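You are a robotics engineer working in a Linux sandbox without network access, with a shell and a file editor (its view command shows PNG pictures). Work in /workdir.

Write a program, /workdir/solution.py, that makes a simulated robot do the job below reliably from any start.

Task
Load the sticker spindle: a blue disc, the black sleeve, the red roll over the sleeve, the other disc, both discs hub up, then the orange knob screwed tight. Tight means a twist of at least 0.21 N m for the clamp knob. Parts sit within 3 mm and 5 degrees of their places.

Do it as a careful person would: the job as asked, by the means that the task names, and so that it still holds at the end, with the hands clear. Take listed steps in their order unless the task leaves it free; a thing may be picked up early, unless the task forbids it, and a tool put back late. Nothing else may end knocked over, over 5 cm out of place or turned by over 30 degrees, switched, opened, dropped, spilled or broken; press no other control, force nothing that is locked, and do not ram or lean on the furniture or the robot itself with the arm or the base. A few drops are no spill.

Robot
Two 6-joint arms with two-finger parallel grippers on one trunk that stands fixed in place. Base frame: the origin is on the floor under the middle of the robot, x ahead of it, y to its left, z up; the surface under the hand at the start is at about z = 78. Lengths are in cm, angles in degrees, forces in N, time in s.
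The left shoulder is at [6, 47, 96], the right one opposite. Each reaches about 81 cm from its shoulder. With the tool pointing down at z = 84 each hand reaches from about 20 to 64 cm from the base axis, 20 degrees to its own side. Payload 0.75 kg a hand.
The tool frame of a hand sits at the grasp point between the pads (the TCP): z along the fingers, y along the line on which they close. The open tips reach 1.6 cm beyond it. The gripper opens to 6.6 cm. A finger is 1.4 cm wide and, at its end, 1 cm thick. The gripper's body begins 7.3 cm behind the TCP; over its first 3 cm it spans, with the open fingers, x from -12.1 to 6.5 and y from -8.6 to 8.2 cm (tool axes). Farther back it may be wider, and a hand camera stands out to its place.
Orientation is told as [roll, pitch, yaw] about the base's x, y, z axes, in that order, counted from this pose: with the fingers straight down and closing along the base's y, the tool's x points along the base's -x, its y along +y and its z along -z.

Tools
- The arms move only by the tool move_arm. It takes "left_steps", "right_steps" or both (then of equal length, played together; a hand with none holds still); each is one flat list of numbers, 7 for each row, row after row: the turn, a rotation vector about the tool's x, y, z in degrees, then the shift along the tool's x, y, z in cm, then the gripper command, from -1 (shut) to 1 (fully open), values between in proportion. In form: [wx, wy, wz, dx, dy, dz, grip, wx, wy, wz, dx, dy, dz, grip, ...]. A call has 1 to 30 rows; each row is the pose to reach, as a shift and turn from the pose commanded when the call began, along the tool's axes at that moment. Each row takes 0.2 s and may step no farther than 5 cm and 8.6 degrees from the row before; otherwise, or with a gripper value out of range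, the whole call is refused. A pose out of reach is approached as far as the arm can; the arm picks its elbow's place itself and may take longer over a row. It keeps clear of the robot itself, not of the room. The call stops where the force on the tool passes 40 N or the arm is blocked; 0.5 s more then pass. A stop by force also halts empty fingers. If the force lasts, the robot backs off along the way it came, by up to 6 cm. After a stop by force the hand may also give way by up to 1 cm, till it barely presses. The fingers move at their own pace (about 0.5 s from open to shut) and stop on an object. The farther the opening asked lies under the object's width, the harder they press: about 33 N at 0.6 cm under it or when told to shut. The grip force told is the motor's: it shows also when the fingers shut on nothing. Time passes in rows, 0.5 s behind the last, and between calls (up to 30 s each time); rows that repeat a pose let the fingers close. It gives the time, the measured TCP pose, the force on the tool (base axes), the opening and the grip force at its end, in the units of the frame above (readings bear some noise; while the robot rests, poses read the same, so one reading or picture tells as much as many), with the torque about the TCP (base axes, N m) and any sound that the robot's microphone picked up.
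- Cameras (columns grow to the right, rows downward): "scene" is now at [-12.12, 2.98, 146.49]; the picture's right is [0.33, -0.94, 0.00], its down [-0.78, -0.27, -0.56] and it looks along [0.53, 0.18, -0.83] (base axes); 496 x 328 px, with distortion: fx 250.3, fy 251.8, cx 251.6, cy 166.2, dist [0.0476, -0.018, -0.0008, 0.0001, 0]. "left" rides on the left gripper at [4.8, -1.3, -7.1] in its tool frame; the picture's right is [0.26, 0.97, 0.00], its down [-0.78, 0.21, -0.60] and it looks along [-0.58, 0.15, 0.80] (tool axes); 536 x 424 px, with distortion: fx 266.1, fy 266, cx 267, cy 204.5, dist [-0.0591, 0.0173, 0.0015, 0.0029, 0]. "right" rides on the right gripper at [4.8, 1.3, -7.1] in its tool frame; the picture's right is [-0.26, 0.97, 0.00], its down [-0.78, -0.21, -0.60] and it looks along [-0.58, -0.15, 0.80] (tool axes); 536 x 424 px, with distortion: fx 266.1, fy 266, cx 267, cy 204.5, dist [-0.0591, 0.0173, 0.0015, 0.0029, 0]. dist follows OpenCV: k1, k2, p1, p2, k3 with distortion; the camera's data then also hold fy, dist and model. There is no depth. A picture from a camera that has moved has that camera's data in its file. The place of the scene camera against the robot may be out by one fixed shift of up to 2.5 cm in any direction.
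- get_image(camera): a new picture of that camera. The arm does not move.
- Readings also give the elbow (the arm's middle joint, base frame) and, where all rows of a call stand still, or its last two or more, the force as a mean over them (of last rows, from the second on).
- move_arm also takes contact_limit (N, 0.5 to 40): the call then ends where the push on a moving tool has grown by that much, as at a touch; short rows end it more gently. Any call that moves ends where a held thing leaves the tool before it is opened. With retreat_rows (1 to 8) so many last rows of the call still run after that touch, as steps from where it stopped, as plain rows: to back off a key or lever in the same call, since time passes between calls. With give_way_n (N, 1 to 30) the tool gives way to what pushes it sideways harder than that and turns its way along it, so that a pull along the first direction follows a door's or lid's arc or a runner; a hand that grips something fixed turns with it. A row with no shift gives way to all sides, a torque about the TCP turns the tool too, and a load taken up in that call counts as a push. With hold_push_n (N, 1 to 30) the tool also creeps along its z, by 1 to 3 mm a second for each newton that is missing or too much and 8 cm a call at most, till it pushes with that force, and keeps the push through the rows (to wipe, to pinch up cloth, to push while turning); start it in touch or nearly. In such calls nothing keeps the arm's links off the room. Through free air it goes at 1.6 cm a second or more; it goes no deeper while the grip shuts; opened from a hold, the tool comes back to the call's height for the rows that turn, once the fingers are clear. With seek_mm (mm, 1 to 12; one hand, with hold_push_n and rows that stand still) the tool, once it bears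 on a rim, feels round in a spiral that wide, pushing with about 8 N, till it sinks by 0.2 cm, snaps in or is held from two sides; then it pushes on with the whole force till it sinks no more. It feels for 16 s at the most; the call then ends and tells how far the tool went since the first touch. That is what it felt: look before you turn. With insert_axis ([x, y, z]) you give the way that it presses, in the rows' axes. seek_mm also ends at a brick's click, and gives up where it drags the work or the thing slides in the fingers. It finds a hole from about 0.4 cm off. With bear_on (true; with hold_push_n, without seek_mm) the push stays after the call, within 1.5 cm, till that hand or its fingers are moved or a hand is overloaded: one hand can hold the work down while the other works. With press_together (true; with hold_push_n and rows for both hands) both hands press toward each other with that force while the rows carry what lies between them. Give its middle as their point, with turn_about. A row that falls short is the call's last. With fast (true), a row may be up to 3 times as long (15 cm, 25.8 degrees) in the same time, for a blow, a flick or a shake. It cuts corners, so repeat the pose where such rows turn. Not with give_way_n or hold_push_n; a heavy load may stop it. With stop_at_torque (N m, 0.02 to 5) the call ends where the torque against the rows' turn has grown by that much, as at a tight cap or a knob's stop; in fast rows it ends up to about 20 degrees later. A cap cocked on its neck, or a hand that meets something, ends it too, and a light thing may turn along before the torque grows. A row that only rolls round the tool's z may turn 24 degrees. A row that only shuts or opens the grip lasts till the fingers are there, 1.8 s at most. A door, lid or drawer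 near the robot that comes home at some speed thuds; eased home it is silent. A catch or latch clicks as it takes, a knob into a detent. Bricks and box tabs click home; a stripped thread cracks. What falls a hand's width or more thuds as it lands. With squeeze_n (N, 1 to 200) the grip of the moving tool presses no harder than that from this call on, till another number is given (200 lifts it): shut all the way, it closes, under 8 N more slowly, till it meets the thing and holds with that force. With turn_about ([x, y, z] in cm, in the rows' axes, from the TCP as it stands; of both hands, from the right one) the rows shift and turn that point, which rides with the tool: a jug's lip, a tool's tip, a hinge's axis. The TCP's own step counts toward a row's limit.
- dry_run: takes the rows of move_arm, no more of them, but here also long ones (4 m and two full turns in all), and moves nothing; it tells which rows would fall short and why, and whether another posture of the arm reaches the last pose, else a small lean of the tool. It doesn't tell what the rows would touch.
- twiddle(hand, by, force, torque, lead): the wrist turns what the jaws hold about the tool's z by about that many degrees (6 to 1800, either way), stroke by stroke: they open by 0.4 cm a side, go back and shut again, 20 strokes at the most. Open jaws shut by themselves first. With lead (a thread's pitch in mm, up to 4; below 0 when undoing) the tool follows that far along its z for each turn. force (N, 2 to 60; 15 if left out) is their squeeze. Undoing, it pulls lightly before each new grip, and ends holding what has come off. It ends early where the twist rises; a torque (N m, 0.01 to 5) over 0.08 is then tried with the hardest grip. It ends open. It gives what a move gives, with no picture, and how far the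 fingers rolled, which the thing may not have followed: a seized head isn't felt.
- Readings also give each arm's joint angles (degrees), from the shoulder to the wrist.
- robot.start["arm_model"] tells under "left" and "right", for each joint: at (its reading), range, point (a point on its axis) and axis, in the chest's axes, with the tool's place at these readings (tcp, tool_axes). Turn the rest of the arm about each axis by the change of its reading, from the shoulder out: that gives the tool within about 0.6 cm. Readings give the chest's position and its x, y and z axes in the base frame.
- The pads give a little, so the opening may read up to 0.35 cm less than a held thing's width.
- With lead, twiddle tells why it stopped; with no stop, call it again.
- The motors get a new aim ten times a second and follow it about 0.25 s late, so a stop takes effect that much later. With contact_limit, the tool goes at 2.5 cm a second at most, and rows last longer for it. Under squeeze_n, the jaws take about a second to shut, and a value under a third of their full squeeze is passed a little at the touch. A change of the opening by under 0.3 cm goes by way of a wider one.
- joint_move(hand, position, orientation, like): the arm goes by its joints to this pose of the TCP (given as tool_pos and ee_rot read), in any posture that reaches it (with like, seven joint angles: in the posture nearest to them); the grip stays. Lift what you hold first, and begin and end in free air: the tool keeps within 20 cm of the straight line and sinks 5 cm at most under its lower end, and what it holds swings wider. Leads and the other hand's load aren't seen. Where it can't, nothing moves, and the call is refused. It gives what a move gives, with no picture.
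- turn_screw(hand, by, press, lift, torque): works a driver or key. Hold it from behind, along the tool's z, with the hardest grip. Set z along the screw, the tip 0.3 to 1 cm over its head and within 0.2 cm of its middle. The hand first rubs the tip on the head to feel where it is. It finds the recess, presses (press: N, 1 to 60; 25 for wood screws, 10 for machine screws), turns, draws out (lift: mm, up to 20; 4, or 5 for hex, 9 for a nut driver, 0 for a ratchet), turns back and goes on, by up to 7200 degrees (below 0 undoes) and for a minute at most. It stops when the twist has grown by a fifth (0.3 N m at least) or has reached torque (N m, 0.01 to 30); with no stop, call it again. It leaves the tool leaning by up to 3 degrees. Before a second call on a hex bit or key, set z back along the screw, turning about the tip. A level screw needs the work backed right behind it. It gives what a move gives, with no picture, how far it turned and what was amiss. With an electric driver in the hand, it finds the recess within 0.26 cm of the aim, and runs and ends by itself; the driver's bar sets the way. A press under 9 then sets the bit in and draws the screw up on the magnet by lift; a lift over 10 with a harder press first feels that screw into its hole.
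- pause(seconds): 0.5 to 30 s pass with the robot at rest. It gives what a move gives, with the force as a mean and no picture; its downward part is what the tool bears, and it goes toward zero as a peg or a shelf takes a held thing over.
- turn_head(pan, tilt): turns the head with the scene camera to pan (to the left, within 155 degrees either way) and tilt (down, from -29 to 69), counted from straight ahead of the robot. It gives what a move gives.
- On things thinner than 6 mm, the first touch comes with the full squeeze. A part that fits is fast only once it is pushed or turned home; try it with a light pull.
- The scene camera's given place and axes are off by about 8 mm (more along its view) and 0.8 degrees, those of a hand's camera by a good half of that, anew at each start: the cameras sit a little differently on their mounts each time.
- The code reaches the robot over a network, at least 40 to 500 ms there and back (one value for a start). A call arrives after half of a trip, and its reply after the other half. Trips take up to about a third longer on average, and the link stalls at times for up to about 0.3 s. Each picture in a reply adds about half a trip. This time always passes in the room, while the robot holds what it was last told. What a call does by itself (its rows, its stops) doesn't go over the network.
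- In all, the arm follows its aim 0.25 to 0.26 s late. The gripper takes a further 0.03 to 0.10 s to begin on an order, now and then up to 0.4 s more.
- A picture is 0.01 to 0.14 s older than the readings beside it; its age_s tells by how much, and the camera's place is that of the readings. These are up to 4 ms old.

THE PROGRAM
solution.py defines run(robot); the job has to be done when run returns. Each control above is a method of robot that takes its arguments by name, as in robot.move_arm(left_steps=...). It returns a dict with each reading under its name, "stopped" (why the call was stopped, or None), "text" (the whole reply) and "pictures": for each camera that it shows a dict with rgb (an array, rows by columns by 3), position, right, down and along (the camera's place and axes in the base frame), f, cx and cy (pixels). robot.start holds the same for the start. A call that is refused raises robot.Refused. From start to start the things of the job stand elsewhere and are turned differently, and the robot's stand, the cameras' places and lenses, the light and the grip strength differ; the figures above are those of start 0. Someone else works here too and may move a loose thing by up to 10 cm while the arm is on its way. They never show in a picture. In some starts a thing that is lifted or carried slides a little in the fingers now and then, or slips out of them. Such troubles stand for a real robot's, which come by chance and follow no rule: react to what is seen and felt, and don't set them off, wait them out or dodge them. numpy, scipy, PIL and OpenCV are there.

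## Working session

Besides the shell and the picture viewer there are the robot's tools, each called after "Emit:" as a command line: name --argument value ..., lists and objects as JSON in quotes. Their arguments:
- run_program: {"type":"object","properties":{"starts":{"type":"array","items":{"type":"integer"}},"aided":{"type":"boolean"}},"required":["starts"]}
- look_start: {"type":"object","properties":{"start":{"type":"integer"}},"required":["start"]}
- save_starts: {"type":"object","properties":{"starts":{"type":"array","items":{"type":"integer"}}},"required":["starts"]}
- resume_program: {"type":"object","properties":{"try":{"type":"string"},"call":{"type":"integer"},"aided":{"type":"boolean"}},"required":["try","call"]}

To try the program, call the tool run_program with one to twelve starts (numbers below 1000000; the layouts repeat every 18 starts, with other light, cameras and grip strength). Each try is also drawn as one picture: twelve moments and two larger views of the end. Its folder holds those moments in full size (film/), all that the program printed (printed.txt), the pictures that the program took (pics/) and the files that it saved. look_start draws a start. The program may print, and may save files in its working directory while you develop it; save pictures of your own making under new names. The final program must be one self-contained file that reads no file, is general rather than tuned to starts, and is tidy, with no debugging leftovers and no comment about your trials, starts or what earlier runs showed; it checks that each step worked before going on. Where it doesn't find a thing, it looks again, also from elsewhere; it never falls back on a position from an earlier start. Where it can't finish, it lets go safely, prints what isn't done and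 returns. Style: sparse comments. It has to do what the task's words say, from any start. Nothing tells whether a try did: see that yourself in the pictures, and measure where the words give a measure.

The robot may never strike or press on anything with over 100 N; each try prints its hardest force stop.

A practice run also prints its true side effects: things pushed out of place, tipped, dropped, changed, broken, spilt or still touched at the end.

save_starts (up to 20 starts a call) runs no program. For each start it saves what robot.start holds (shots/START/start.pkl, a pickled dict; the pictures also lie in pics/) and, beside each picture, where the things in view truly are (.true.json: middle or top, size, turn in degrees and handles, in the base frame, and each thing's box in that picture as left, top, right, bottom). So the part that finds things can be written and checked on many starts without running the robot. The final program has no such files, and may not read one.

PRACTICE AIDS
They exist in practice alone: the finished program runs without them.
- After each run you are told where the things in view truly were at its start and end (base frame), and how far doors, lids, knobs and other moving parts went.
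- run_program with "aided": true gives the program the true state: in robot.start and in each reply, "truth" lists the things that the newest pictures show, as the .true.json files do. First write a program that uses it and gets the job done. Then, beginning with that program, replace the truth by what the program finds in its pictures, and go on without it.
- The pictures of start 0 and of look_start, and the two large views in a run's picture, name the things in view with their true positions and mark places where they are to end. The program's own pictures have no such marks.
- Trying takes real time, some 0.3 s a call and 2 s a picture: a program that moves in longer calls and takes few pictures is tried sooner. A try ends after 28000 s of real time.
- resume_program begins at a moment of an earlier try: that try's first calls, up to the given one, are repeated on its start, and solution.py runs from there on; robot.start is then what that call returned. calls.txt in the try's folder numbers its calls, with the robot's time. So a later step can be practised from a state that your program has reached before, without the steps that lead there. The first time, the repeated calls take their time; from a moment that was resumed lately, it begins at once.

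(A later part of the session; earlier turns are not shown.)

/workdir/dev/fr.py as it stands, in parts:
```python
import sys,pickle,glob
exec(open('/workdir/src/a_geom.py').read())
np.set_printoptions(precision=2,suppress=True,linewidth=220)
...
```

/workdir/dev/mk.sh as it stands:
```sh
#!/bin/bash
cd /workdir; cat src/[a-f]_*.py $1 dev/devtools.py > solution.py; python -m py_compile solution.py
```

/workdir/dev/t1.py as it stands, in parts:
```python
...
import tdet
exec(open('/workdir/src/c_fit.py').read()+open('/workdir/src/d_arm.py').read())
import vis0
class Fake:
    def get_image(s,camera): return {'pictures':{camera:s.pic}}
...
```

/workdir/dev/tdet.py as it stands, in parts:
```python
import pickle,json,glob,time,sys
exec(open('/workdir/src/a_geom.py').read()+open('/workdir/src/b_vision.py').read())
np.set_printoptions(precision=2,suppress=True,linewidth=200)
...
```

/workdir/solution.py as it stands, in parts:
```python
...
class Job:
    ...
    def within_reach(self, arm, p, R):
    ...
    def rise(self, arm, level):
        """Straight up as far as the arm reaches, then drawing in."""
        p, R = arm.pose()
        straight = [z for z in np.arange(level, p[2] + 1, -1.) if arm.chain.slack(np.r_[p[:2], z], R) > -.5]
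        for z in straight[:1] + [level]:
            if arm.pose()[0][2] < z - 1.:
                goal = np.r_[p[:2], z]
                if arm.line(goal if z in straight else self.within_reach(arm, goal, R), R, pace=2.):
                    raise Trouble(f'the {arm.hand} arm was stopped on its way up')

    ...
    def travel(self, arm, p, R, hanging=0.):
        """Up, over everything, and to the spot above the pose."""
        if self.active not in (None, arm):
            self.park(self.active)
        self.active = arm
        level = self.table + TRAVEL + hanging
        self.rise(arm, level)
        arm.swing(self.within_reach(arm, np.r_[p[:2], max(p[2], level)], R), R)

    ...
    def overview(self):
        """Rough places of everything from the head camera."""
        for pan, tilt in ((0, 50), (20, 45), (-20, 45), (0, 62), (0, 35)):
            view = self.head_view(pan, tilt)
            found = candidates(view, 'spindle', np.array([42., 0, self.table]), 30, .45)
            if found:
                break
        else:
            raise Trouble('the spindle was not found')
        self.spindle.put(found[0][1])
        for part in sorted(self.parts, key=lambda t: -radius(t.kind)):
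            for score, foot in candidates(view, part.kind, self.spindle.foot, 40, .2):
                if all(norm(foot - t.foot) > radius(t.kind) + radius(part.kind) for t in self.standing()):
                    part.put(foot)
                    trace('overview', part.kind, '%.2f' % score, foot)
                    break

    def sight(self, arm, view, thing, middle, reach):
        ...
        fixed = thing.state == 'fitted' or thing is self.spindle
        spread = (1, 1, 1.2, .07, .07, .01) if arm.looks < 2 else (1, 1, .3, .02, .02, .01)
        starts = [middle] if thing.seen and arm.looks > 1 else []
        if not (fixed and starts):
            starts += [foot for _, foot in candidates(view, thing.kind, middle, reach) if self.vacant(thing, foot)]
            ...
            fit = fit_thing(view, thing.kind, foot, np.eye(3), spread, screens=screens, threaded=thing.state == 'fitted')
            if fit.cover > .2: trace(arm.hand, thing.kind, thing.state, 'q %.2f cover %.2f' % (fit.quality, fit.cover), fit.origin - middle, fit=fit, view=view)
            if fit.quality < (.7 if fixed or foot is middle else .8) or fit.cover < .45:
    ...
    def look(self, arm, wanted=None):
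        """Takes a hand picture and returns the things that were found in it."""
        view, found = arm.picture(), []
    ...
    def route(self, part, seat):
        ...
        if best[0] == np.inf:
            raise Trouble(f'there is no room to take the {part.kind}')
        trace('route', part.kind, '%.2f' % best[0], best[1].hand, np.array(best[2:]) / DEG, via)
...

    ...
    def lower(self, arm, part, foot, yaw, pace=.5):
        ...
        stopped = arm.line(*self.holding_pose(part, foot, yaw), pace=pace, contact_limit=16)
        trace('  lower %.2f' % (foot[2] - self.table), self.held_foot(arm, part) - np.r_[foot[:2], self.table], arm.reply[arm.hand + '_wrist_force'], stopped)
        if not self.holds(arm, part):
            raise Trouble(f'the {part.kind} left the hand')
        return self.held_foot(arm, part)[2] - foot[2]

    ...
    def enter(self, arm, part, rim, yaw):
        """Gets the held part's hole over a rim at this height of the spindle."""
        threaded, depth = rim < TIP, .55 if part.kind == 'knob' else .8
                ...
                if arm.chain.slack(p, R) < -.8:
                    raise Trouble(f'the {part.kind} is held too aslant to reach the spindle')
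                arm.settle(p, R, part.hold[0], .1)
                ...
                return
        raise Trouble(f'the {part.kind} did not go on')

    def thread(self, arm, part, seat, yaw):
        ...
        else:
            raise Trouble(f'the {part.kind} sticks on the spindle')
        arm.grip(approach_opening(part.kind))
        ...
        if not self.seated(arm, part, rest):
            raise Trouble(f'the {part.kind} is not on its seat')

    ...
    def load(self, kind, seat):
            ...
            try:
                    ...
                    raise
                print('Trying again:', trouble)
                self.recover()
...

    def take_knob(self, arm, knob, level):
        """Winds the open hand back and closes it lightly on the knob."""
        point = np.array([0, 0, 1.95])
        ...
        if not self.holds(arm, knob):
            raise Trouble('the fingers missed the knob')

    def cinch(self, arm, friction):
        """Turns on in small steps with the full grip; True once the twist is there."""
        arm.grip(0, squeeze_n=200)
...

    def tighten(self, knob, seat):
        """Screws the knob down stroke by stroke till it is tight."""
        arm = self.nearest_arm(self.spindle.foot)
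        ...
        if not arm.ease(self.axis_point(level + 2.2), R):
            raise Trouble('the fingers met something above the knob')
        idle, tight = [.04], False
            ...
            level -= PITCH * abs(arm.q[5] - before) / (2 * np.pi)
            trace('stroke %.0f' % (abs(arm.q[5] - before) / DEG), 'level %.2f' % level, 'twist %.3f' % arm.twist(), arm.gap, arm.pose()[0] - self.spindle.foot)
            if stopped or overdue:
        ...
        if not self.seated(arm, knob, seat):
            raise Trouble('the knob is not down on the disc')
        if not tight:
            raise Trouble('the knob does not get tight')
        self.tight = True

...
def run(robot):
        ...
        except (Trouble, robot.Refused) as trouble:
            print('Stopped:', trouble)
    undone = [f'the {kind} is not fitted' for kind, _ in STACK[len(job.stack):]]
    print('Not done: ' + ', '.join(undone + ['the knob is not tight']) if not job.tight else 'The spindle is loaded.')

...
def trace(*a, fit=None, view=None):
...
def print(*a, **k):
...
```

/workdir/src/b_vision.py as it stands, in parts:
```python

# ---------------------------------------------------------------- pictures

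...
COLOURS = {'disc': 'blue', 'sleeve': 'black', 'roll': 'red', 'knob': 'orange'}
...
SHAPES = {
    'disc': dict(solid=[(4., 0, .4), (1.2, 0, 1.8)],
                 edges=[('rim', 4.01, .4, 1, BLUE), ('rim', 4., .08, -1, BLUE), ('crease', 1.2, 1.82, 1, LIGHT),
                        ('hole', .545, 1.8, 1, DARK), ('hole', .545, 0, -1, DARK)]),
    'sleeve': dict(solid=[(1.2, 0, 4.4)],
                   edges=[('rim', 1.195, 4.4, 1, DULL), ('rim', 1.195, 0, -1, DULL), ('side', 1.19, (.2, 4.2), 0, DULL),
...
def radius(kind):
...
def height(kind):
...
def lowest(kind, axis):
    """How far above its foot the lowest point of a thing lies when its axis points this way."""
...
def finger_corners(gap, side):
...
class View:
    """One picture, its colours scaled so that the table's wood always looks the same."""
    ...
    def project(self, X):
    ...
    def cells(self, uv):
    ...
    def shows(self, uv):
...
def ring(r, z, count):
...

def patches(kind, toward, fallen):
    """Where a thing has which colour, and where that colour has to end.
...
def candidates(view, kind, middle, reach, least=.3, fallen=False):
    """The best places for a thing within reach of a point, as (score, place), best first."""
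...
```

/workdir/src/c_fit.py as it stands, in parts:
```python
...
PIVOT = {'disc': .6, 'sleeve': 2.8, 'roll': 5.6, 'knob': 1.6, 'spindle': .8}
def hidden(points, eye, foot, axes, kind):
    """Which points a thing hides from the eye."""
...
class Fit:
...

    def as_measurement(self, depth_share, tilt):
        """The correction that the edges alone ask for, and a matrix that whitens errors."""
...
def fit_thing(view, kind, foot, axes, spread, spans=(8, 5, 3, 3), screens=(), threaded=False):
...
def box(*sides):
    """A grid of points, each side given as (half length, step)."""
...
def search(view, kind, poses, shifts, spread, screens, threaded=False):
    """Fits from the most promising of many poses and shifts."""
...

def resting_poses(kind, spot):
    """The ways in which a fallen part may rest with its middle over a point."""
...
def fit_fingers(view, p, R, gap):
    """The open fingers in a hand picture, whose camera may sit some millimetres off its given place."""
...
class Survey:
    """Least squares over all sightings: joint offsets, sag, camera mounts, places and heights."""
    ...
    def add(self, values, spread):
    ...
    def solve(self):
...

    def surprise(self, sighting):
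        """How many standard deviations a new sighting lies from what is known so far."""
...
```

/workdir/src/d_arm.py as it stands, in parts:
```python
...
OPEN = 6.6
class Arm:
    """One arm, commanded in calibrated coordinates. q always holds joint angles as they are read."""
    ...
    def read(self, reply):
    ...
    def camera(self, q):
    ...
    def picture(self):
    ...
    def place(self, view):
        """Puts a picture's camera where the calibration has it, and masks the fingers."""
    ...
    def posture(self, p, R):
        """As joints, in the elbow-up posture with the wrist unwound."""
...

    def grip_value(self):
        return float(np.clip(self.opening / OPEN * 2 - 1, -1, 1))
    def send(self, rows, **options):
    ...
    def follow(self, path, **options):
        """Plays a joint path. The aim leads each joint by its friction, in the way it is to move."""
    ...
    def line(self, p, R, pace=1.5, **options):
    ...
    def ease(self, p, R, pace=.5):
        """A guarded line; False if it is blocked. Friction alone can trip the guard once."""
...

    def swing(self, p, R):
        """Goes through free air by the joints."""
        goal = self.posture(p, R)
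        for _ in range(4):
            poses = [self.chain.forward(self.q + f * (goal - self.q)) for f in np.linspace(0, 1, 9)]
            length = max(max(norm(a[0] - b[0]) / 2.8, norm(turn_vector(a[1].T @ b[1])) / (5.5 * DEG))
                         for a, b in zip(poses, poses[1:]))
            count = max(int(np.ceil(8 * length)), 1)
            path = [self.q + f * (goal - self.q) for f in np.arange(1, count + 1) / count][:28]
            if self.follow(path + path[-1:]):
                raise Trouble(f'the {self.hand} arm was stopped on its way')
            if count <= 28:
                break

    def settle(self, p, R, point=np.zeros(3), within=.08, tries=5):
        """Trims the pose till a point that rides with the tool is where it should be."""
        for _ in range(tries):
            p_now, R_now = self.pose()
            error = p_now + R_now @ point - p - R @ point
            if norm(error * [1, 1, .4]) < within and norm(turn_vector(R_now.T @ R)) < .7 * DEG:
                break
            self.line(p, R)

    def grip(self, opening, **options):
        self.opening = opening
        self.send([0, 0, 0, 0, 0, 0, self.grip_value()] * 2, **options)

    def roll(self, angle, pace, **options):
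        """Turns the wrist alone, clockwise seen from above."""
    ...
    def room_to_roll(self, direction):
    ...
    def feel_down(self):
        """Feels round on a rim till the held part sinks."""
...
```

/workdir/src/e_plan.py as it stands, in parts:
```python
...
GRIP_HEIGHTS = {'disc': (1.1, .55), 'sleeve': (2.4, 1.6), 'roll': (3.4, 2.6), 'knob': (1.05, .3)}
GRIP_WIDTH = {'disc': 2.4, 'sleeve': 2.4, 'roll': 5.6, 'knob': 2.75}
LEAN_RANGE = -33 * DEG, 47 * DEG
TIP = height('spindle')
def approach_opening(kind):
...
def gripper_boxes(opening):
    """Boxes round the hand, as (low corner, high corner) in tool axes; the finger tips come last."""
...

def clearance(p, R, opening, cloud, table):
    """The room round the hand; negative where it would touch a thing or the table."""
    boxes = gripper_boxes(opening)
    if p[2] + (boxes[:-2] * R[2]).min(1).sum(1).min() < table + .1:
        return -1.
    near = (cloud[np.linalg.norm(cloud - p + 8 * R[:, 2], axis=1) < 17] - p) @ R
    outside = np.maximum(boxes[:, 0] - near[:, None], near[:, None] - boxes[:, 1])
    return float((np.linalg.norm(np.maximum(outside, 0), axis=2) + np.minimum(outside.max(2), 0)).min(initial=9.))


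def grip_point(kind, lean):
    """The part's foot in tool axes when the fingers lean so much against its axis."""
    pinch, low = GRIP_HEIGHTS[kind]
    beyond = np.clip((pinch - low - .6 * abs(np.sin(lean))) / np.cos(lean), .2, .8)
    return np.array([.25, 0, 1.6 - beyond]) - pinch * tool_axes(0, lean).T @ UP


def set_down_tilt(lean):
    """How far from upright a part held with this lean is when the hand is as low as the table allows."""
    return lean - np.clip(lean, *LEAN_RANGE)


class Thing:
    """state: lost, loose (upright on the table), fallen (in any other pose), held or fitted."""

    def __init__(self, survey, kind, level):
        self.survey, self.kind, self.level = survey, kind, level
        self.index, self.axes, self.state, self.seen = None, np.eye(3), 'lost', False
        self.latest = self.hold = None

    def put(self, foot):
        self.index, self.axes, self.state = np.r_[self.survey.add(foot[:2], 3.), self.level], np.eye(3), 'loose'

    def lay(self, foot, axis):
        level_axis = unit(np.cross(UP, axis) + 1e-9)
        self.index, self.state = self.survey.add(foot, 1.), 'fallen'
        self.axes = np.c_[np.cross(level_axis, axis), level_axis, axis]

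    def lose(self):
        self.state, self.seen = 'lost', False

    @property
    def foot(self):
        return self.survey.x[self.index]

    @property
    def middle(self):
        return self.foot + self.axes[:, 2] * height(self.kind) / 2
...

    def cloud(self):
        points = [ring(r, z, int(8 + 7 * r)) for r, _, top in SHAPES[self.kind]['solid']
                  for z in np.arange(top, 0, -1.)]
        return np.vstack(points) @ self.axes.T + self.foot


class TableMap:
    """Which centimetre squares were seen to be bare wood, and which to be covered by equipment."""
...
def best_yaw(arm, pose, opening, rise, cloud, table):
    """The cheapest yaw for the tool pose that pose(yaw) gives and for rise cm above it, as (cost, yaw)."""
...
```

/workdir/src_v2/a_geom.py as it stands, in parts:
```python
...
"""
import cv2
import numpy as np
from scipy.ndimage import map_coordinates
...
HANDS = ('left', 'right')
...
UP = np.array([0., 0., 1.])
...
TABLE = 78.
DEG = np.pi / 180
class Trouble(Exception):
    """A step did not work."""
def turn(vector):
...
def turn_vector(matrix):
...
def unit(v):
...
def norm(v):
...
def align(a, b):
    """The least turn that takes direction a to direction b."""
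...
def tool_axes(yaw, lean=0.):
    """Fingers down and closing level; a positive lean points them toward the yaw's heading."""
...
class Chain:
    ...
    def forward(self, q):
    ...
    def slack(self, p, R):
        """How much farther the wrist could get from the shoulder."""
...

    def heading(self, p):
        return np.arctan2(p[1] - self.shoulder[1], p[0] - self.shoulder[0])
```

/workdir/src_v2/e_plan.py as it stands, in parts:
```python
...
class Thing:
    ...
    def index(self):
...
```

```bash
cd /workdir && python - <<'EOF'
import re
p='src/e_plan.py'; s=open(p).read()
a=s.index('def clearance('); b=s.index('class Thing:')
s=s[:a]+'''def clearance(p, R, opening, cloud, table):
    """The room round the hand; negative where it would touch a thing or the table."""
    boxes, tips = gripper_boxes(opening), np.vstack([finger_corners(opening, side) for side in (-1, 1)])
    if p[2] + min((boxes[:-2] * R[2]).min(1).sum(1).min() - .1, (tips @ R[2]).min() + .05) < table:
        return -1.
    near = (cloud[np.linalg.norm(cloud - p + 8 * R[:, 2], axis=1) < 17] - p) @ R
    outside = np.maximum(boxes[:, 0] - near[:, None], near[:, None] - boxes[:, 1])
    return float((np.linalg.norm(np.maximum(outside, 0), axis=2) + np.minimum(outside.max(2), 0)).min(initial=9.))


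def planned_hold(kind, lean):
    """A part's foot and axes in the tool's axes when the fingers lean so much against its axis."""
    pinch, low = GRIP_HEIGHTS[kind]
    beyond = np.clip((pinch - low - .6 * abs(np.sin(lean))) / abs(np.cos(lean)), .2, .8)
    axes = tool_axes(0, lean).T
    return np.array([.25, 0, 1.6 - beyond]) - pinch * axes[:, 2], axes


def grip_depth(kind, hold):
    """How far down a held part the finger tips reach."""
    return height(kind) - (np.array([.45, 0, 1.6]) - hold[0]) @ hold[1][:, 2]


def set_down_tilt(kind, lean):
    """The tilt at which a part held with this lean is put down: standing if the table leaves the hand room."""
    ends = (0, np.pi, -np.pi) if kind in ('sleeve', 'roll') else (0,)
    for rest in ends + (np.copysign(np.pi / 2, lean),):
        tilt = lean - np.clip(lean - rest, *LEAN_RANGE)
        if abs(tilt - rest) < 18 * DEG:
            break
    return tilt


def gripping(kind, foot, axes, lean, yaw):
    """The tool pose that takes a part."""
    R = axes @ tool_axes(yaw, lean)
    return foot - R @ planned_hold(kind, lean)[0], R


def placing(kind, hold, point, yaw):
    """The tool pose that rests a held part on a point."""
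    axis = hold[1][:, 2]
    lean = np.arctan2(-axis[0], -axis[2])
    R = tool_axes(yaw, lean - set_down_tilt(kind, lean))
    wanted = R @ tool_axes(0, lean).T @ UP
    R = align(R @ axis, wanted) @ R
    return point - lowest(kind, wanted) * UP - R @ hold[0], R


'''+s[b:]
s=s.replace('''        self.latest = self.hold = None
''','''        self.latest = self.hold = None
        self.regrips = 0
''')
s=s.replace('''    @property
    def screen(self):''','''    @property
    def toppled(self):
        return self.axes[2, 2] < .6

    @property
    def screen(self):''')
s=s.replace('''    def cloud(self):
        points = [ring(r, z, int(8 + 7 * r)) for r, _, top in SHAPES[self.kind]['solid']
                  for z in np.arange(top, 0, -1.)]
        return np.vstack(points) @ self.axes.T + self.foot
''','''    def cloud(self):
        return surface(self.kind) @ self.axes.T + self.foot
''')
open(p,'w').write(s)

p='src/b_vision.py'; s=open(p).read()
s=s.replace('''def patches(kind, toward, fallen):''','''def surface(kind):
    return np.vstack([ring(r, z, int(8 + 7 * r)) for r, _, top in SHAPES[kind]['solid'] for z in np.arange(top, 0, -1.)])


def patches(kind, toward, fallen):''')
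open(p,'w').write(s)

p='src/c_fit.py'; s=open(p).read()
s=s.replace('''def resting_poses(kind, spot):''','''def colour_share(view, kind, fit, screens):
    """How much of a fitted outline's inside has the colour of that kind of part."""
    middle = height(kind) / 2 * UP
    points = fit.origin + (middle + .8 * (surface(kind) - middle)) @ fit.axes.T
    uv = view.project(points)
    shown = view.shows(uv)
    for screen in screens:
        shown &= ~hidden(points, view.p, *screen)
    colour = view.colour(COLOURS[kind]) + view.colour('cream') * (kind == 'roll')
    return colour[view.cells(uv)][shown].sum() / max(shown.sum(), 1)


def resting_poses(kind, spot):''')
open(p,'w').write(s)

p='src/d_arm.py'; s=open(p).read()
a=s.index('    def swing('); b=s.index('    def settle(')
s=s[:a]+'''    def swing(self, p, R):
        """Goes through free air by the joints; the shoulder lifts the hand where its way would sag."""
        goal = self.posture(p, R)
        floor = min(self.chain.forward(q)[0][2] for q in (self.q, goal)) - .5

        def between(f):
            q = self.q + f * (goal - self.q)
            p_now, _, J = self.chain.forward(q)
            q[1] += max(floor - p_now[2], 0) * J[2, 1] / max(J[2, 1] ** 2, 400)
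            return q

        for _ in range(4):
            poses = [self.chain.forward(between(f)) for f in np.linspace(0, 1, 9)]
            length = max(max(norm(a[0] - b[0]) / 2.8, norm(turn_vector(a[1].T @ b[1])) / (5.5 * DEG))
                         for a, b in zip(poses, poses[1:]))
            count = max(int(np.ceil(8 * length)), 1)
            path = [between(f) for f in np.arange(1, count + 1) / count][:28]
            if self.follow(path + path[-1:]):
                raise Trouble(f'the {self.hand} arm was stopped on its way')
            if count <= 28:
                break

'''+s[b:]
open(p,'w').write(s)
EOF
cat > src/f_job.py <<'EOF'


# ---------------------------------------------------------------- moving about and seeing

# each part in its order, with the height of its seat above the table
STACK = [('disc', 1.35), ('sleeve', 3.15), ('roll', 1.78), ('disc', 7.55), ('knob', 9.37)]
SLEEVE_TOP = 7.55
THREAD_START = 10.
SEAT_TOLERANCE = .35
TRAVEL = 15.
HEAD_POSES = (0, 50), (20, 45), (-20, 45), (0, 62), (0, 35)


def resting_level(kind, seat):
    """Where a part comes to rest on the spindle by itself."""
    return THREAD_START if kind == 'knob' else seat


class Bench:
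    """Knows where things are, and moves the arms over them."""

    def __init__(self, robot):
        self.robot, self.survey, self.map = robot, Survey(), TableMap()
        self.arms = [Arm(robot, hand, self.survey) for hand in HANDS]
        self.level = self.survey.add([TABLE], .6)
        self.spindle = Thing(self.survey, 'spindle', self.level)
        self.parts = [Thing(self.survey, kind, self.level) for kind, _ in STACK]
        self.stack, self.active, self.head_shift = [], None, np.zeros(3)
        self.survey.solve()

    @property
    def table(self):
        return self.survey.x[self.level[0]]

    def standing(self, *but):
        return [t for t in [self.spindle] + self.parts if t.state not in ('lost', 'held') and t not in but]

    def obstacles(self, *but):
        return np.vstack([t.cloud() for t in self.standing(*but)] + [self.map.cloud(self.table)])

    def screens(self, thing):
        return [t.screen for t in self.standing(thing) if t.seen]

    def axis_point(self, rise):
        return self.spindle.foot + rise * UP

    def nearest_arm(self, point):
        return min(self.arms, key=lambda arm: norm(point - arm.chain.shoulder))

    def vacant(self, thing, foot):
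        return all(norm((foot - t.middle)[:2]) > radius(t.kind) + radius(thing.kind) - 1.2
                   for t in self.standing(thing) if t.seen or thing.state == 'lost')

    def free_spots(self, part, near):
        size = radius(part.kind) + part.toppled * height(part.kind) / 2
        spots = self.map.spots(size + 1.5) + self.table * UP
        for thing in self.standing(part):
            spots = spots[np.linalg.norm((spots - thing.middle)[:, :2], axis=1) > radius(thing.kind) + size + 3]
        return spots[np.argsort(np.linalg.norm(spots - near, axis=1))]

    def rise(self, arm, level):
        """Straight up as far as the arm reaches, then drawing in."""
        p, R = arm.pose()
        straight = [z for z in np.arange(level, p[2] + 1, -1.) if arm.chain.slack(np.r_[p[:2], z], R) > -.5]
        for z in straight[:1] + [level]:
            if arm.pose()[0][2] < z - 1.:
                goal = np.r_[p[:2], z]
                if arm.line(goal if z in straight else arm.chain.within_reach(goal, R), R, pace=2.):
                    raise Trouble(f'the {arm.hand} arm was stopped on its way up')

    def park(self, arm):
        side = np.sign(arm.chain.shoulder[1])
        self.rise(arm, self.table + TRAVEL)
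        arm.swing(np.array([20., 30 * side, self.table + 27]), tool_axes(-50 * DEG * side))
        if self.active is arm:
            self.active = None

    def travel(self, arm, p, R, hanging=0.):
        """Up, over everything, and to the spot above the pose."""
        if self.active not in (None, arm):
            self.park(self.active)
        self.active = arm
        level = self.table + TRAVEL + hanging
        self.rise(arm, level)
        arm.swing(arm.chain.within_reach(np.r_[p[:2], max(p[2], level)], R), R)

    def view_from(self, arm, target, distance, twist=0.):
        for lean in np.arange(0, 61, 5) * DEG:
            R = tool_axes(arm.chain.heading(target) + twist * (1 - lean), lean)
            p = target - R @ [-2., 0, distance]
            p[2] = max(p[2], self.table + TRAVEL + 2)
            if arm.chain.slack(p, R) > 1:
                break
        self.travel(arm, p, R)
        if arm.opening != OPEN:
            arm.grip(OPEN)

    def head_view(self, pan, tilt):
        if self.active:
            self.park(self.active)
        self.robot.turn_head(pan=pan, tilt=tilt)
        view = View(self.robot.get_image(camera='scene')['pictures']['scene'])
        view.p += self.head_shift
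        return view

    def sighting(self, arm, view, thing, fit):
        depth_share = .003 + .0012 * norm(fit.centre - fit.eye) / radius(thing.kind)
        return arm, view.q, fit, (thing.index, PIVOT[thing.kind]), *fit.as_measurement(depth_share, .7 * DEG)

    def sight(self, arm, view, thing, middle, reach):
        """Finds an upright thing within reach of a point and adds it to the survey."""
        fixed, calibrated = thing.state == 'fitted' or thing is self.spindle, arm.looks > 1
        spread = (1, 1, .3, .02, .02, .01) if calibrated else (1, 1, 1.2, .07, .07, .01)
        starts = [middle] if thing.seen and calibrated else []
        if not (fixed and starts):
            starts += [foot for _, foot in candidates(view, thing.kind, middle, reach) if self.vacant(thing, foot)]
        for foot in starts[:4]:
            fit = fit_thing(view, thing.kind, foot, np.eye(3), spread, screens=self.screens(thing),
                            threaded=thing.state == 'fitted')
            if fit.cover > .2: trace(arm.hand, thing.kind, thing.state, 'q %.2f cover %.2f' % (fit.quality, fit.cover), fit.origin - middle, fit=fit, view=view)
            if fit.quality < (.7 if fixed or foot is middle else .8) or fit.cover < .45:
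                continue
            if calibrated and not fixed and (abs(fit.origin[2] - self.table) > .7 or fit.axis[2] < .99):
                continue
            if thing.state in ('lost', 'fallen') or self.survey.surprise(self.sighting(arm, view, thing, fit)) > 6:
                trace('   surprise', thing.kind, thing.state)
                if fixed:
                    continue
                trial = Thing(self.survey, thing.kind, self.level)
                trial.put(fit.origin)
                if self.survey.surprise(self.sighting(arm, view, trial, fit)) > 6:
                    continue
                thing.put(fit.origin)
            self.survey.sightings.append(self.sighting(arm, view, thing, fit))
            thing.seen, thing.latest = True, fit.lowered(self.table - fit.origin[2])
            return True
        return False

    def astray_fits(self, view, part, middle, reach):
        """Fits of a part in any pose: as last seen, wherever its colour shows, and on the spindle."""
        kind, screens, spread = part.kind, self.screens(part), (1, 1, .6, .15, .15, .15)
        if part.state == 'fallen':
            yield [fit_thing(view, kind, part.foot, part.axes, spread, screens=screens)]
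        if norm((middle - self.spindle.foot)[:2]) < reach and kind == STACK[len(self.stack)][0]:
            poses = [(self.axis_point(z), np.eye(3)) for z in np.arange(STACK[len(self.stack)][1], TIP, .2)]
            yield search(view, kind, poses, box((.2, .1), (.2, .1), (0, 1)), (.3, .3, .3, .05, .05, .01), screens, True)
        for _, spot in candidates(view, kind, middle, reach, .2, fallen=True):
            yield search(view, kind, resting_poses(kind, spot), box((1.5, .15), (1.5, .15), (0, 1)), spread, screens)

    def sight_astray(self, view, part, middle, reach):
        """Finds a part that does not stand upright on the table."""
        for fits in self.astray_fits(view, part, middle, reach):
            fit = max(fits, key=lambda f: f.quality * f.matched)
            gap = fit.origin[2] + lowest(part.kind, fit.axis) - self.table
            trace('astray', part.kind, 'q %.2f cover %.2f' % (fit.quality, fit.cover), fit.origin, fit.axis, 'gap %.2f' % gap, 'colour %.2f' % colour_share(view, part.kind, fit, self.screens(part)), fit=fit, view=view)
            twin = any(t.kind == part.kind and norm(t.foot - fit.origin) < 1.5 for t in self.standing(part))
            if (fit.quality > .75 and fit.cover > .45 and -1 < gap < TIP and not twin
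                    and colour_share(view, part.kind, fit, self.screens(part)) > .45):
                part.lay(fit.lowered(-gap) if gap < .5 else fit.origin, fit.axis)
                part.seen, part.latest = True, part.foot
                return True
        return False

    def look(self, arm, wanted=None):
        """Takes a hand picture and returns the things that were found in it."""
        view, found = arm.picture(), []
        if arm.opening == OPEN and arm.finger_fits < 4:
            fit = fit_fingers(view, *arm.pose(view.q), OPEN)
            if fit.quality > .7:
                self.survey.sightings.append((arm, view.q, fit, None, *fit.as_measurement(.004, .15 * DEG)))
                arm.finger_fits += 1
                self.survey.solve()
                arm.place(view)
        below = np.r_[view.p[:2], self.table] + view.R[:, 2] * [6, 6, 0]
        for thing in ([] if self.stack else [self.spindle]) + self.parts:
            if thing.state == 'held' or thing.state == 'lost' and not arm.looks:
                continue
            if thing.state == 'lost':
                middle, reach = below, 25
            else:
                in_view = view.shows(view.project(thing.foot + ring(1.5, PIVOT[thing.kind], 6))).all()
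                middle = np.r_[thing.middle[:2], self.table] if thing.state == 'fallen' else thing.foot
                reach = 12 if in_view or thing is wanted or not thing.seen else 3
            if self.sight(arm, view, thing, middle, reach) or (
                    thing is wanted and self.sight_astray(view, thing, middle, reach)):
                found.append(thing)
                if not arm.looks and len(found) == 1:
                    self.survey.solve()
                    arm.place(view)
        self.survey.solve()
        arm.place(view)
        arm.looks += bool(found)
        if arm.looks > 1:
            self.map.add(view, self.table, self.standing())
        return found

    def guess_places(self, view, spindle_foot):
        """Rough places of everything from the head camera."""
        for thing in [self.spindle] + self.parts:
            thing.lose()
        self.spindle.put(spindle_foot)
        for part in sorted(self.parts, key=lambda t: -radius(t.kind)):
            for _, foot in candidates(view, part.kind, spindle_foot, 40, .2):
                if all(norm(foot - t.foot) > radius(t.kind) + radius(part.kind) for t in self.standing()):
                    part.put(foot)
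                    break

    def calibrate(self, arm):
        """Views the spindle from several sides; False if it is not there."""
        seen = 0
        for count, view in enumerate(((26, 0), (18, 1.1), (18, -1.1), (15, 0), (22, .6), (22, -.6), (30, 0), (17, 0))):
            self.view_from(arm, self.spindle.foot, *view)
            seen += self.spindle in self.look(arm)
            if seen >= 4 and arm.finger_fits >= 2 or count > 2 and not seen:
                break
        return seen >= 3 and arm.finger_fits >= 1

    def explore(self):
        """Finds the spindle, calibrates both arms on it and looks for the parts."""
        for arm in self.arms:
            self.park(arm)
        for pose in HEAD_POSES:
            view = self.head_view(*pose)
            for _, foot in candidates(view, 'spindle', np.array([42., 0, self.table]), 30, .45)[:2]:
                self.guess_places(view, foot)
                if all(self.calibrate(arm) for arm in sorted(self.arms, key=lambda a: norm(foot - a.chain.shoulder))):
                    self.head_shift = (self.spindle.foot - foot) * [1, 1, 0]
                    for part in self.parts:
                        if not part.seen:
                            self.find(part)
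                    for t in self.standing(): trace(t.kind, t.foot, t.seen)
                    return
        raise Trouble('the spindle was not found')

    def hunches(self, part):
        """Where to look for a part: where it was, where the head camera sees its like, then all over."""
        if part.index is not None:
            yield np.r_[part.middle[:2], self.table], 0.
            yield np.r_[part.middle[:2], self.table], 1.
        for pose in HEAD_POSES[:2]:
            view = self.head_view(*pose)
            for fallen in (False, True):
                for _, foot in candidates(view, part.kind, self.spindle.foot, 45, .15, fallen)[:3]:
                    if self.vacant(part, foot):
                        yield foot, 0.
        for dy in (0, 15, -15, 30, -25):
            for dx in (-8, 8):
                yield self.spindle.foot + [dx, dy, 0], 0.

    def find(self, part):
        part.lose()
        for spot, twist in self.hunches(part):
            arm = self.nearest_arm(spot)
            self.view_from(arm, spot, 21, twist)
            if part in self.look(arm, part):
                return True
        return False

    def in_tool(self, arm, part, hold, threaded=False):
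        """Measures the pose of a part between the fingers in the tool's axes; None if it is not seen there."""
        view = arm.picture()
        p, R = arm.pose(view.q)
        view.p, view.R = (view.p - p) @ R, R.T @ view.R
        screens, spread = [((self.spindle.foot - p) @ R, R.T, 'spindle')], (.3, .1, .3, .03, .06, .01)
        fits = [fit_thing(view, part.kind, *hold, spread, (7, 4, 3, 3), screens, threaded)]
        if fits[0].quality < .85:
            swings = [turn([0, tilt * DEG, 0]) for tilt in range(-30, 31, 5)]
            poses = [(UP + swing @ (hold[0] - UP), swing @ hold[1]) for swing in swings]
            fits += search(view, part.kind, poses, box((1.5, .1), (0, 1), (2, .1)), spread, screens, threaded)
        best = max(fits, key=lambda fit: fit.quality * fit.matched)
        change = norm(np.cross(best.axis, hold[1][:, 2]))
        trace('in hand', part.kind, 'q %.2f cover %.2f' % (best.quality, best.cover), best.origin, best.origin - hold[0], np.cross(hold[1][:, 2], best.axis) / DEG, 'gap', arm.gap, fit=best, view=view)
        if best.quality < .55 or best.cover < .3:
            return None
        axes = hold[1] if change < (3.5 if part.kind == 'knob' else .8) * DEG else best.axes
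        return best.centre - PIVOT[part.kind] * axes[:, 2], axes

    def mount(self, part, level):
        part.index = np.r_[self.spindle.index[:2], self.survey.add([self.table + level], .7)]
        part.axes, part.state, part.seen = np.eye(3), 'fitted', True

    def seated(self, arm, part, level):
        """Looks whether a part sits this high on the spindle."""
        self.mount(part, level)
        for distance, twist in ((13, 0), (12, .9), (12, -.9)):
            self.view_from(arm, self.axis_point(level), distance, twist)
            if part in self.look(arm):
                trace('seat', part.kind, part.foot - self.spindle.foot)
                if abs(part.foot[2] - self.table - level) < SEAT_TOLERANCE:
                    return True
        part.lose()
        return False


# ---------------------------------------------------------------- the job

# leans of the fingers against a part's axis, for a part that stands and for one that is toppled
LEANS = np.array([0, 6, 12, 18, 24, 30, 36]) * DEG
RIGHTING_LEANS = np.array([57, -43, 137, -123, 147, -133, 90, -90]) * DEG
PITCH = .1
TIGHT = .33


class Job(Bench):
    tight = False

    def leg(self, part, start, goal, rise, around):
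        """The cheapest way to take a part from a pose to a point: (cost, arm, lean, yaw, end yaw)."""
        kind, cloud, toppled = part.kind, self.obstacles(part), start[1][2, 2] < .6
        best, opening = (np.inf,), approach_opening(kind)
        for lean in RIGHTING_LEANS if toppled else LEANS:
            hold = planned_hold(kind, lean)
            least = 5 * np.sin(set_down_tilt(kind, lean)) ** 2 if toppled else 8 * lean ** 2
            for arm in self.arms:
                if least < best[0]:
                    cost, yaw = best_yaw(arm, partial(gripping, kind, *start, lean), opening, 4., cloud, self.table)
                    if least + cost < best[0]:
                        more, end = best_yaw(arm, partial(placing, kind, hold, goal), opening, rise, around, self.table)
                        best = min(best, (least + cost + more, arm, lean, yaw, end), key=lambda way: way[0])
        return best

    def last_leg(self, part, start, seat):
        around = self.obstacles(part, self.spindle, *self.stack)
        return self.leg(part, start, self.axis_point(seat), TIP + 1 - seat, around)

    def route(self, part, seat):
        """The first leg toward the spindle, and the spot on the table where it ends if it gets no farther."""
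        start, via = (part.foot, part.axes), None
        best = (np.inf,) if part.toppled else self.last_leg(part, start, seat)
        if best[0] > 4:
            cloud, least = self.obstacles(part), best[0] - 2
            for spot in self.free_spots(part, np.array([32., 0, self.table]))[:60:4]:
                first = self.leg(part, start, spot, 4., cloud)
                cost = first[0] + (self.last_leg(part, (spot, np.eye(3)), seat)[0] if first[0] < least else 0)
                if cost < least:
                    best, via, least = first, spot, cost
        if best[0] == np.inf:
            part.seen = False
            raise Trouble(f'there is no room to take the {part.kind}')
        trace('route', part.kind, '%.2f' % best[0], best[1].hand, np.array(best[2:]) / DEG, via)
        return best[1:], via

    def approach(self, arm, part, lean, yaw):
        """Brings the open fingers round a part and gives its pose between them; None if it is elsewhere."""
        kind, planned, axis = part.kind, part.middle, part.axes[:, 2]
        p, R = gripping(kind, part.foot, part.axes, lean, yaw)
        point, above = planned_hold(kind, lean)[0], (part.foot[2] - lowest(kind, -axis) + 2 - p[2]) * UP

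        def in_place():
            return norm(part.middle - planned) < 1 and part.axes[:, 2] @ axis > .98

        self.travel(arm, p + above + UP, R)
        arm.opening = approach_opening(kind)
        self.look(arm, part)
        if not in_place() or clearance(p, R, arm.opening, self.obstacles(part), self.table - .2) < .1:
            return None
        if arm.line(part.foot - R @ point + above + UP, R, pace=1.) or part not in self.look(arm, part):
            part.seen = False
            return None
        if not in_place():
            return None
        foot, R = part.latest, align(axis, part.axes[:, 2]) @ R
        p = foot - R @ point
        arm.settle(p + above, R, point, .25, 2)
        if not arm.ease(p + .3 * UP, R):
            raise Trouble(f'the fingers met something above the {kind}')
        arm.settle(p, R, point, .13, 3)
        p, R = arm.pose()
        hold = self.in_tool(arm, part, ((foot - p) @ R, R.T @ part.axes))
        return (hold[0], R.T @ part.axes) if hold is not None and norm(hold[0] - point) < .6 else None

    def pinches(self, arm, part):
        return abs(arm.gap + .12 - GRIP_WIDTH[part.kind]) < .3

    def pick(self, arm, part, lean, yaw):
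        """Takes a part and lifts it; False if that has to be done afresh."""
        hold = self.approach(arm, part, lean, yaw)
        if hold is None:
            return False
        arm.grip(0, squeeze_n=200)
        if not self.pinches(arm, part):
            raise Trouble(f'the fingers missed the {part.kind}')
        stood = part.state == 'loose'
        part.state, part.hold = 'held', (hold[0] * [1, 0, 1], hold[1])
        for level in (arm.pose()[0][2] + 4, self.table + TRAVEL):
            self.rise(arm, level)
            self.check_hold(arm, part)
            if stood and part.regrips < 3 and grip_depth(part.kind, part.hold) < .75:
                part.regrips += 1
                self.put_down(arm, part, part.foot, yaw)
                return False
        return True

    def check_hold(self, arm, part, threaded=False):
        """Tells how far the part has slid in the hand; infinite if it is felt there but not seen."""
        hold = self.in_tool(arm, part, part.hold, threaded)
        if not arm.loaded:
            raise Trouble(f'the {part.kind} left the hand')
        if hold is None:
            return np.inf
        slid, part.hold = norm(hold[0] - part.hold[0]), hold
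        return slid

    def held_foot(self, arm, part):
        p, R = arm.pose()
        return p + R @ part.hold[0]

    def carry(self, arm, part, point, yaw):
        p, R = placing(part.kind, part.hold, np.r_[point[:2], self.table + TIP + 2], yaw)
        self.travel(arm, p, R, p[2] - self.table - TRAVEL)
        self.check_hold(arm, part)

    def lower(self, arm, part, point, yaw, pace=.5):
        """Moves the held part toward a point and tells how far above it the part stays."""
        p, R = placing(part.kind, part.hold, point, yaw)
        stopped = arm.line(p, R, pace=pace, contact_limit=16)
        trace('  lower %.2f' % (point[2] - self.table), self.held_foot(arm, part) - np.r_[point[:2], self.table], arm.reply[arm.hand + '_wrist_force'], stopped)
        if not arm.loaded:
            raise Trouble(f'the {part.kind} left the hand')
        return (self.held_foot(arm, part) - p - R @ part.hold[0])[2]

    def put_down(self, arm, part, spot, yaw):
        self.lower(arm, part, spot + 1.5 * UP, yaw, 1.)
        self.check_hold(arm, part)
        for _ in range(4):
            if self.lower(arm, part, spot, yaw) < .12:
                break
        upright = (arm.pose()[1] @ part.hold[1])[2, 2] > .995
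        part.put(self.held_foot(arm, part))
        part.seen = upright
        arm.grip(approach_opening(part.kind))
        self.rise(arm, self.table + TRAVEL)

    def enter(self, arm, part, rim, yaw):
        """Gets the held part's hole over a rim at this height of the spindle."""
        threaded, depth = rim < TIP, .55 if part.kind == 'knob' else .8
        for _ in range(5):
            for _ in range(3):
                p, R = placing(part.kind, part.hold, self.axis_point(rim + .55), yaw)
                if arm.chain.slack(p, R) < -.8 or (R @ part.hold[1])[2, 2] < .999:
                    raise Trouble(f'the {part.kind} is held too aslant to reach the spindle')
                arm.settle(p, R, part.hold[0], .1)
                slid = self.check_hold(arm, part, threaded)
                if slid < .08:
                    break
            if slid == np.inf and not threaded:
                raise Trouble(f'the {part.kind} is not seen in the hand')
            trace('  hover', self.held_foot(arm, part) - self.spindle.foot)
            goal = self.axis_point(rim - depth)
            if not any(self.lower(arm, part, goal, yaw, .3) < depth - .35 for _ in range(2)):
                arm.feel_down()
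                trace('  felt', self.held_foot(arm, part) - self.spindle.foot)
            self.check_hold(arm, part, True)
            offset = self.held_foot(arm, part) - self.axis_point(rim)
            if offset[2] < -.3 and norm(offset[:2]) < .45:
                return
        raise Trouble(f'the {part.kind} did not go on')

    def thread(self, arm, part, rest, yaw):
        """Slides the held part down the spindle to where it rests, and lets go."""
        def left():
            return self.held_foot(arm, part)[2] - self.table - rest

        self.carry(arm, part, self.spindle.foot, yaw)
        self.enter(arm, part, TIP, yaw)
        if part.kind == 'roll':
            self.lower(arm, part, self.axis_point(SLEEVE_TOP + 1.), yaw)
            self.enter(arm, part, SLEEVE_TOP, yaw)
        for _ in range(10):
            before = left()
            if before < .3:
                break
            self.lower(arm, part, self.axis_point(rest + (.7 if before > 1.5 else .1)), yaw)
            self.check_hold(arm, part, True)
            if left() > max(before - .15, .9):
                self.enter(arm, part, rest + left(), yaw)
        if left() > .9:
            raise Trouble(f'the {part.kind} sticks on the spindle')
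        arm.grip(approach_opening(part.kind))
        self.confirm(arm, part, rest)

    def confirm(self, arm, part, level):
        if not self.seated(arm, part, level):
            raise Trouble(f'the {part.kind} is not on its seat')
        self.stack.append(part)

    def load(self, kind, seat):
        """Brings the next part one step nearer to its seat."""
        waiting = [t for t in self.parts if t.kind == kind and t not in self.stack]
        part = min(waiting, key=lambda t: (t.state == 'loose', t.index is None or norm(t.foot - self.spindle.foot)))
        if not part.seen and not self.find(part):
            raise Trouble(f'the {kind} was not found')
        rest, offset = resting_level(kind, seat), part.foot - self.spindle.foot
        if norm(offset[:2]) < .5 and not part.toppled and offset[2] < rest + SEAT_TOLERANCE:
            return self.confirm(self.nearest_arm(part.foot), part, np.clip(offset[2], seat, rest))
        (arm, lean, yaw, end_yaw), via = self.route(part, seat)
        if not self.pick(arm, part, lean, yaw):
            trace('AGAIN', kind)
            return
        if via is None:
            self.thread(arm, part, rest, end_yaw)
        else:
            self.carry(arm, part, via, end_yaw)
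            self.put_down(arm, part, via, end_yaw)

    def take_knob(self, arm, knob, level):
        """Winds the open hand back and closes it lightly on the knob."""
        point = np.array([0, 0, 1.95])
        arm.roll(-arm.room_to_roll(-1), 22 * DEG)
        R = arm.pose()[1]
        R = align(R[:, 2], -UP) @ R
        arm.settle(self.axis_point(level) - R @ point, R, point, .12)
        arm.grip(0, squeeze_n=16)
        if not self.pinches(arm, knob):
            raise Trouble('the fingers missed the knob')

    def cinch(self, arm, friction):
        """Turns on in small steps with the full grip; True once the twist is there."""
        arm.grip(0, squeeze_n=200)
        twists = []
        while len(twists) < 20 and arm.room_to_roll(1) > -5 * DEG:
            arm.roll(5 * DEG, 2.5 * DEG)
            twists.append(arm.twist() - friction)
            if max(twists) > TIGHT and sum(t > .8 * TIGHT for t in twists) > 1:
                break
            if len(twists) > 5 and np.mean(twists[-4:]) < .1:
                break
        trace('cinch', np.array(twists), friction)
        return sum(t > .8 * TIGHT for t in twists) > 1

    def tighten(self, knob, seat):
        """Screws the knob down stroke by stroke till it is tight."""
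        arm = self.nearest_arm(self.spindle.foot)
        level, R = knob.foot[2] - self.table, tool_axes(arm.chain.heading(self.spindle.foot))
        self.travel(arm, self.axis_point(level + 2), R)
        arm.opening = 4.6
        if not arm.ease(self.axis_point(level + 2.2), R):
            raise Trouble('the fingers met something above the knob')
        idle, tight = [.04], False
        for _ in range(14):
            self.take_knob(arm, knob, max(level, seat))
            before, overdue = arm.q[5], level < seat - .15
            stopped = arm.roll(arm.room_to_roll(1) - overdue * 60 * DEG, 16 * DEG, stop_at_torque=.12)
            level -= PITCH * abs(arm.q[5] - before) / (2 * np.pi)
            trace('stroke %.0f' % (abs(arm.q[5] - before) / DEG), 'level %.2f' % level, 'twist %.3f' % arm.twist(), arm.gap, arm.pose()[0] - self.spindle.foot)
            if stopped or overdue:
                tight = arm.room_to_roll(1) > 40 * DEG and self.cinch(arm, np.clip(np.median(idle), .03, .1))
            else:
                idle.append(arm.twist())
            arm.grip(4.)
            if tight:
                break
        if not self.seated(arm, knob, seat):
            raise Trouble('the knob is not down on the disc')
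        if not tight:
            raise Trouble('the knob does not get tight')
        self.tight = True

    def stow(self, arm, part):
        """Puts a held part on a free spot of the table."""
        cloud, opening = self.obstacles(part), approach_opening(part.kind)
        ways = [(*best_yaw(arm, partial(placing, part.kind, part.hold, spot), opening, 4., cloud, self.table), spot)
                for spot in self.free_spots(part, part.foot)[:60:2]]
        cost, yaw, spot = min(ways, key=lambda way: max(way[0], 2), default=(np.inf, 0, None))
        if cost == np.inf:
            yaw, spot = arm.chain.heading(part.foot), np.r_[part.foot[:2], self.table]
        self.carry(arm, part, spot, yaw)
        self.put_down(arm, part, spot, yaw)

    def recover(self):
        """Frees the working hand and raises it; what it still holds goes back on the table."""
        arm = self.active
        if arm is None:
            return
        arm.rest()
        for part in [t for t in self.parts if t.state == 'held']:
            if arm.loaded:
                self.stow(arm, part)
            else:
                part.put(arm.pose()[0])
                part.lose()
        if arm.opening == 0:
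            arm.grip(min(arm.gap + 2, OPEN))
        self.rise(arm, self.table + TRAVEL)

    def work(self):
        self.explore()
        setbacks, failed = 0, False
        for _ in range(60):
            try:
                if failed:
                    self.recover()
                failed = False
                if len(self.stack) < len(STACK):
                    self.load(*STACK[len(self.stack)])
                else:
                    return self.tighten(self.stack[-1], STACK[-1][1])
            except (Trouble, self.robot.Refused) as trouble:
                setbacks, failed = setbacks + 1, True
                if setbacks > 10:
                    raise
                print('Trying again:', trouble)
                if len(self.stack) == len(STACK):
                    self.stack.pop().lose()
        raise Trouble('too many attempts')

    def finish(self):
        self.recover()
        if self.active:
            self.park(self.active)


def run(robot):
    job = Job(robot)
    for stage in (job.work, job.finish, job.finish):
        try:
            stage()
        except (Trouble, robot.Refused) as trouble:
            print('Stopped:', trouble)
    undone = [f'the {kind} is not fitted' for kind, _ in STACK[len(job.stack):]]
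    print('Not done: ' + ', '.join(undone + ['the knob is not tight']) if not job.tight else 'The spindle is loaded.')
EOF
python - <<'EOF'
p='/workdir/src/a_geom.py'; s=open(p).read()
s=s.replace('import cv2\n','from functools import partial\n\nimport cv2\n')
s=s.replace('''    def heading(self, p):''','''    def within_reach(self, p, R):
        inward = unit((self.shoulder - p) * [1, 1, 0])
        for _ in range(200):
            if self.slack(p, R) >= 0:
                break
            p = p + .2 * inward
        return p

    def heading(self, p):''')
open(p,'w').write(s)
p='/workdir/src/c_fit.py'; s=open(p).read()
s=s.replace('''    def as_measurement(''','''    def lowered(self, rise):
        """The origin after a shift along the line of sight that changes its height by so much."""
        ray = self.centre - self.eye
        return self.origin + ray * rise / ray[2]

    def as_measurement(''').replace('def lowered','def shifted')
open(p,'w').write(s)
p='/workdir/src/f_job.py'; s=open(p).read().replace('fit.lowered','fit.shifted'); open(p,'w').write(s)
p='/workdir/src/d_arm.py'; s=open(p).read()
s=s.replace('''    def grip(self, opening, **options):
        self.opening = opening
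        self.send([0, 0, 0, 0, 0, 0, self.grip_value()] * 2, **options)
''','''    def rest(self, **options):
        return self.send([0, 0, 0, 0, 0, 0, self.grip_value()] * 2, **options)

    def grip(self, opening, **options):
        self.opening = opening
        self.rest(**options)
''')
s=s.replace('''    def grip_value(self):''','''    @property
    def loaded(self):
        return self.opening == 0 and self.gap > 1

    def grip_value(self):''')
open(p,'w').write(s)
EOF
dev/mk.sh && python -m pyflakes solution.py 2>&1 | head
```

```text
python3.13: No module named pyflakes
```

```bash
cd /workdir && sed -i 's/arm.chain.within_reach(goal, R), R, pace=2.)/arm.chain.within_reach(goal, R), R)/' src/f_job.py && dev/mk.sh && cat > dev/lint.py <<'EOF'
import ast,builtins,sys,symtable
src=open(sys.argv[1]).read(); t=symtable.symtable(src,'s','exec'); top={s.get_name() for s in t.get_symbols() if s.is_assigned() or s.is_imported() or s.is_namespace()}
used=set()
def walk(tb):
    for s in tb.get_symbols():
        if s.is_global() and s.is_referenced():
            used.add(s.get_name())
            if s.get_name() not in top and not hasattr(builtins,s.get_name()): print('undefined',s.get_name(),'in',tb.get_name())
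        elif tb.get_type()=='function' and s.is_local() and not s.is_referenced() and s.get_name() not in ('_','self') and not any(s.get_name() in [x.get_name() for x in c.get_symbols()] for c in tb.get_children()): print('unused local',s.get_name(),'in',tb.get_name())
    for c in tb.get_children(): walk(c)
walk(t); print('unused top',top-used)
tree=ast.parse(src); attrs={n.attr for n in ast.walk(tree) if isinstance(n,ast.Attribute) and isinstance(n.ctx,ast.Load)}
for c in [n for n in tree.body if isinstance(n,ast.ClassDef)]:
    for f in c.body:
        if isinstance(f,ast.FunctionDef) and f.name not in attrs and not f.name.startswith('__'): print('unused method',f.name)
stores={n.attr for n in ast.walk(tree) if isinstance(n,ast.Attribute) and isinstance(n.ctx,ast.Store)}
print('unused attrs',stores-attrs)
defs={n.name for n in ast.walk(tree) if isinstance(n,ast.FunctionDef)}
print('unknown self attrs',{n.attr for n in ast.walk(tree) if isinstance(n,ast.Attribute) and isinstance(n.value,ast.Name) and n.value.id in('self','arm','part','thing','fit','job','knob')}-stores-defs)
print('long lines',[i+1 for i,l in enumerate(src.split('\n')) if len(l)>120 and 'trace' not in l])
EOF
python dev/lint.py solution.py
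```

```text
unused local .0 in genexpr
unused local gap in block_corners
unused local side in block_corners
unused local r in wall
unused local heights in wall
unused local spread in search
unused local screens in search
unused local .0 in genexpr
unused local spot in resting_poses
unused local eye in lambda
unused local between in swing
unused local .0 in genexpr
unused local .0 in genexpr
unused local but in standing
unused local .0 in genexpr
unused local .0 in genexpr
unused local .0 in genexpr
unused local .0 in genexpr
unused local .0 in genexpr
unused local .0 in genexpr
unused local .0 in genexpr
unused local cloud in stow
unused local opening in stow
unused local view in trace
unused local .0 in genexpr
unused top {'time'}
unused attrs set()
unknown self attrs set()
long lines [238, 467, 1533, 1536]
```

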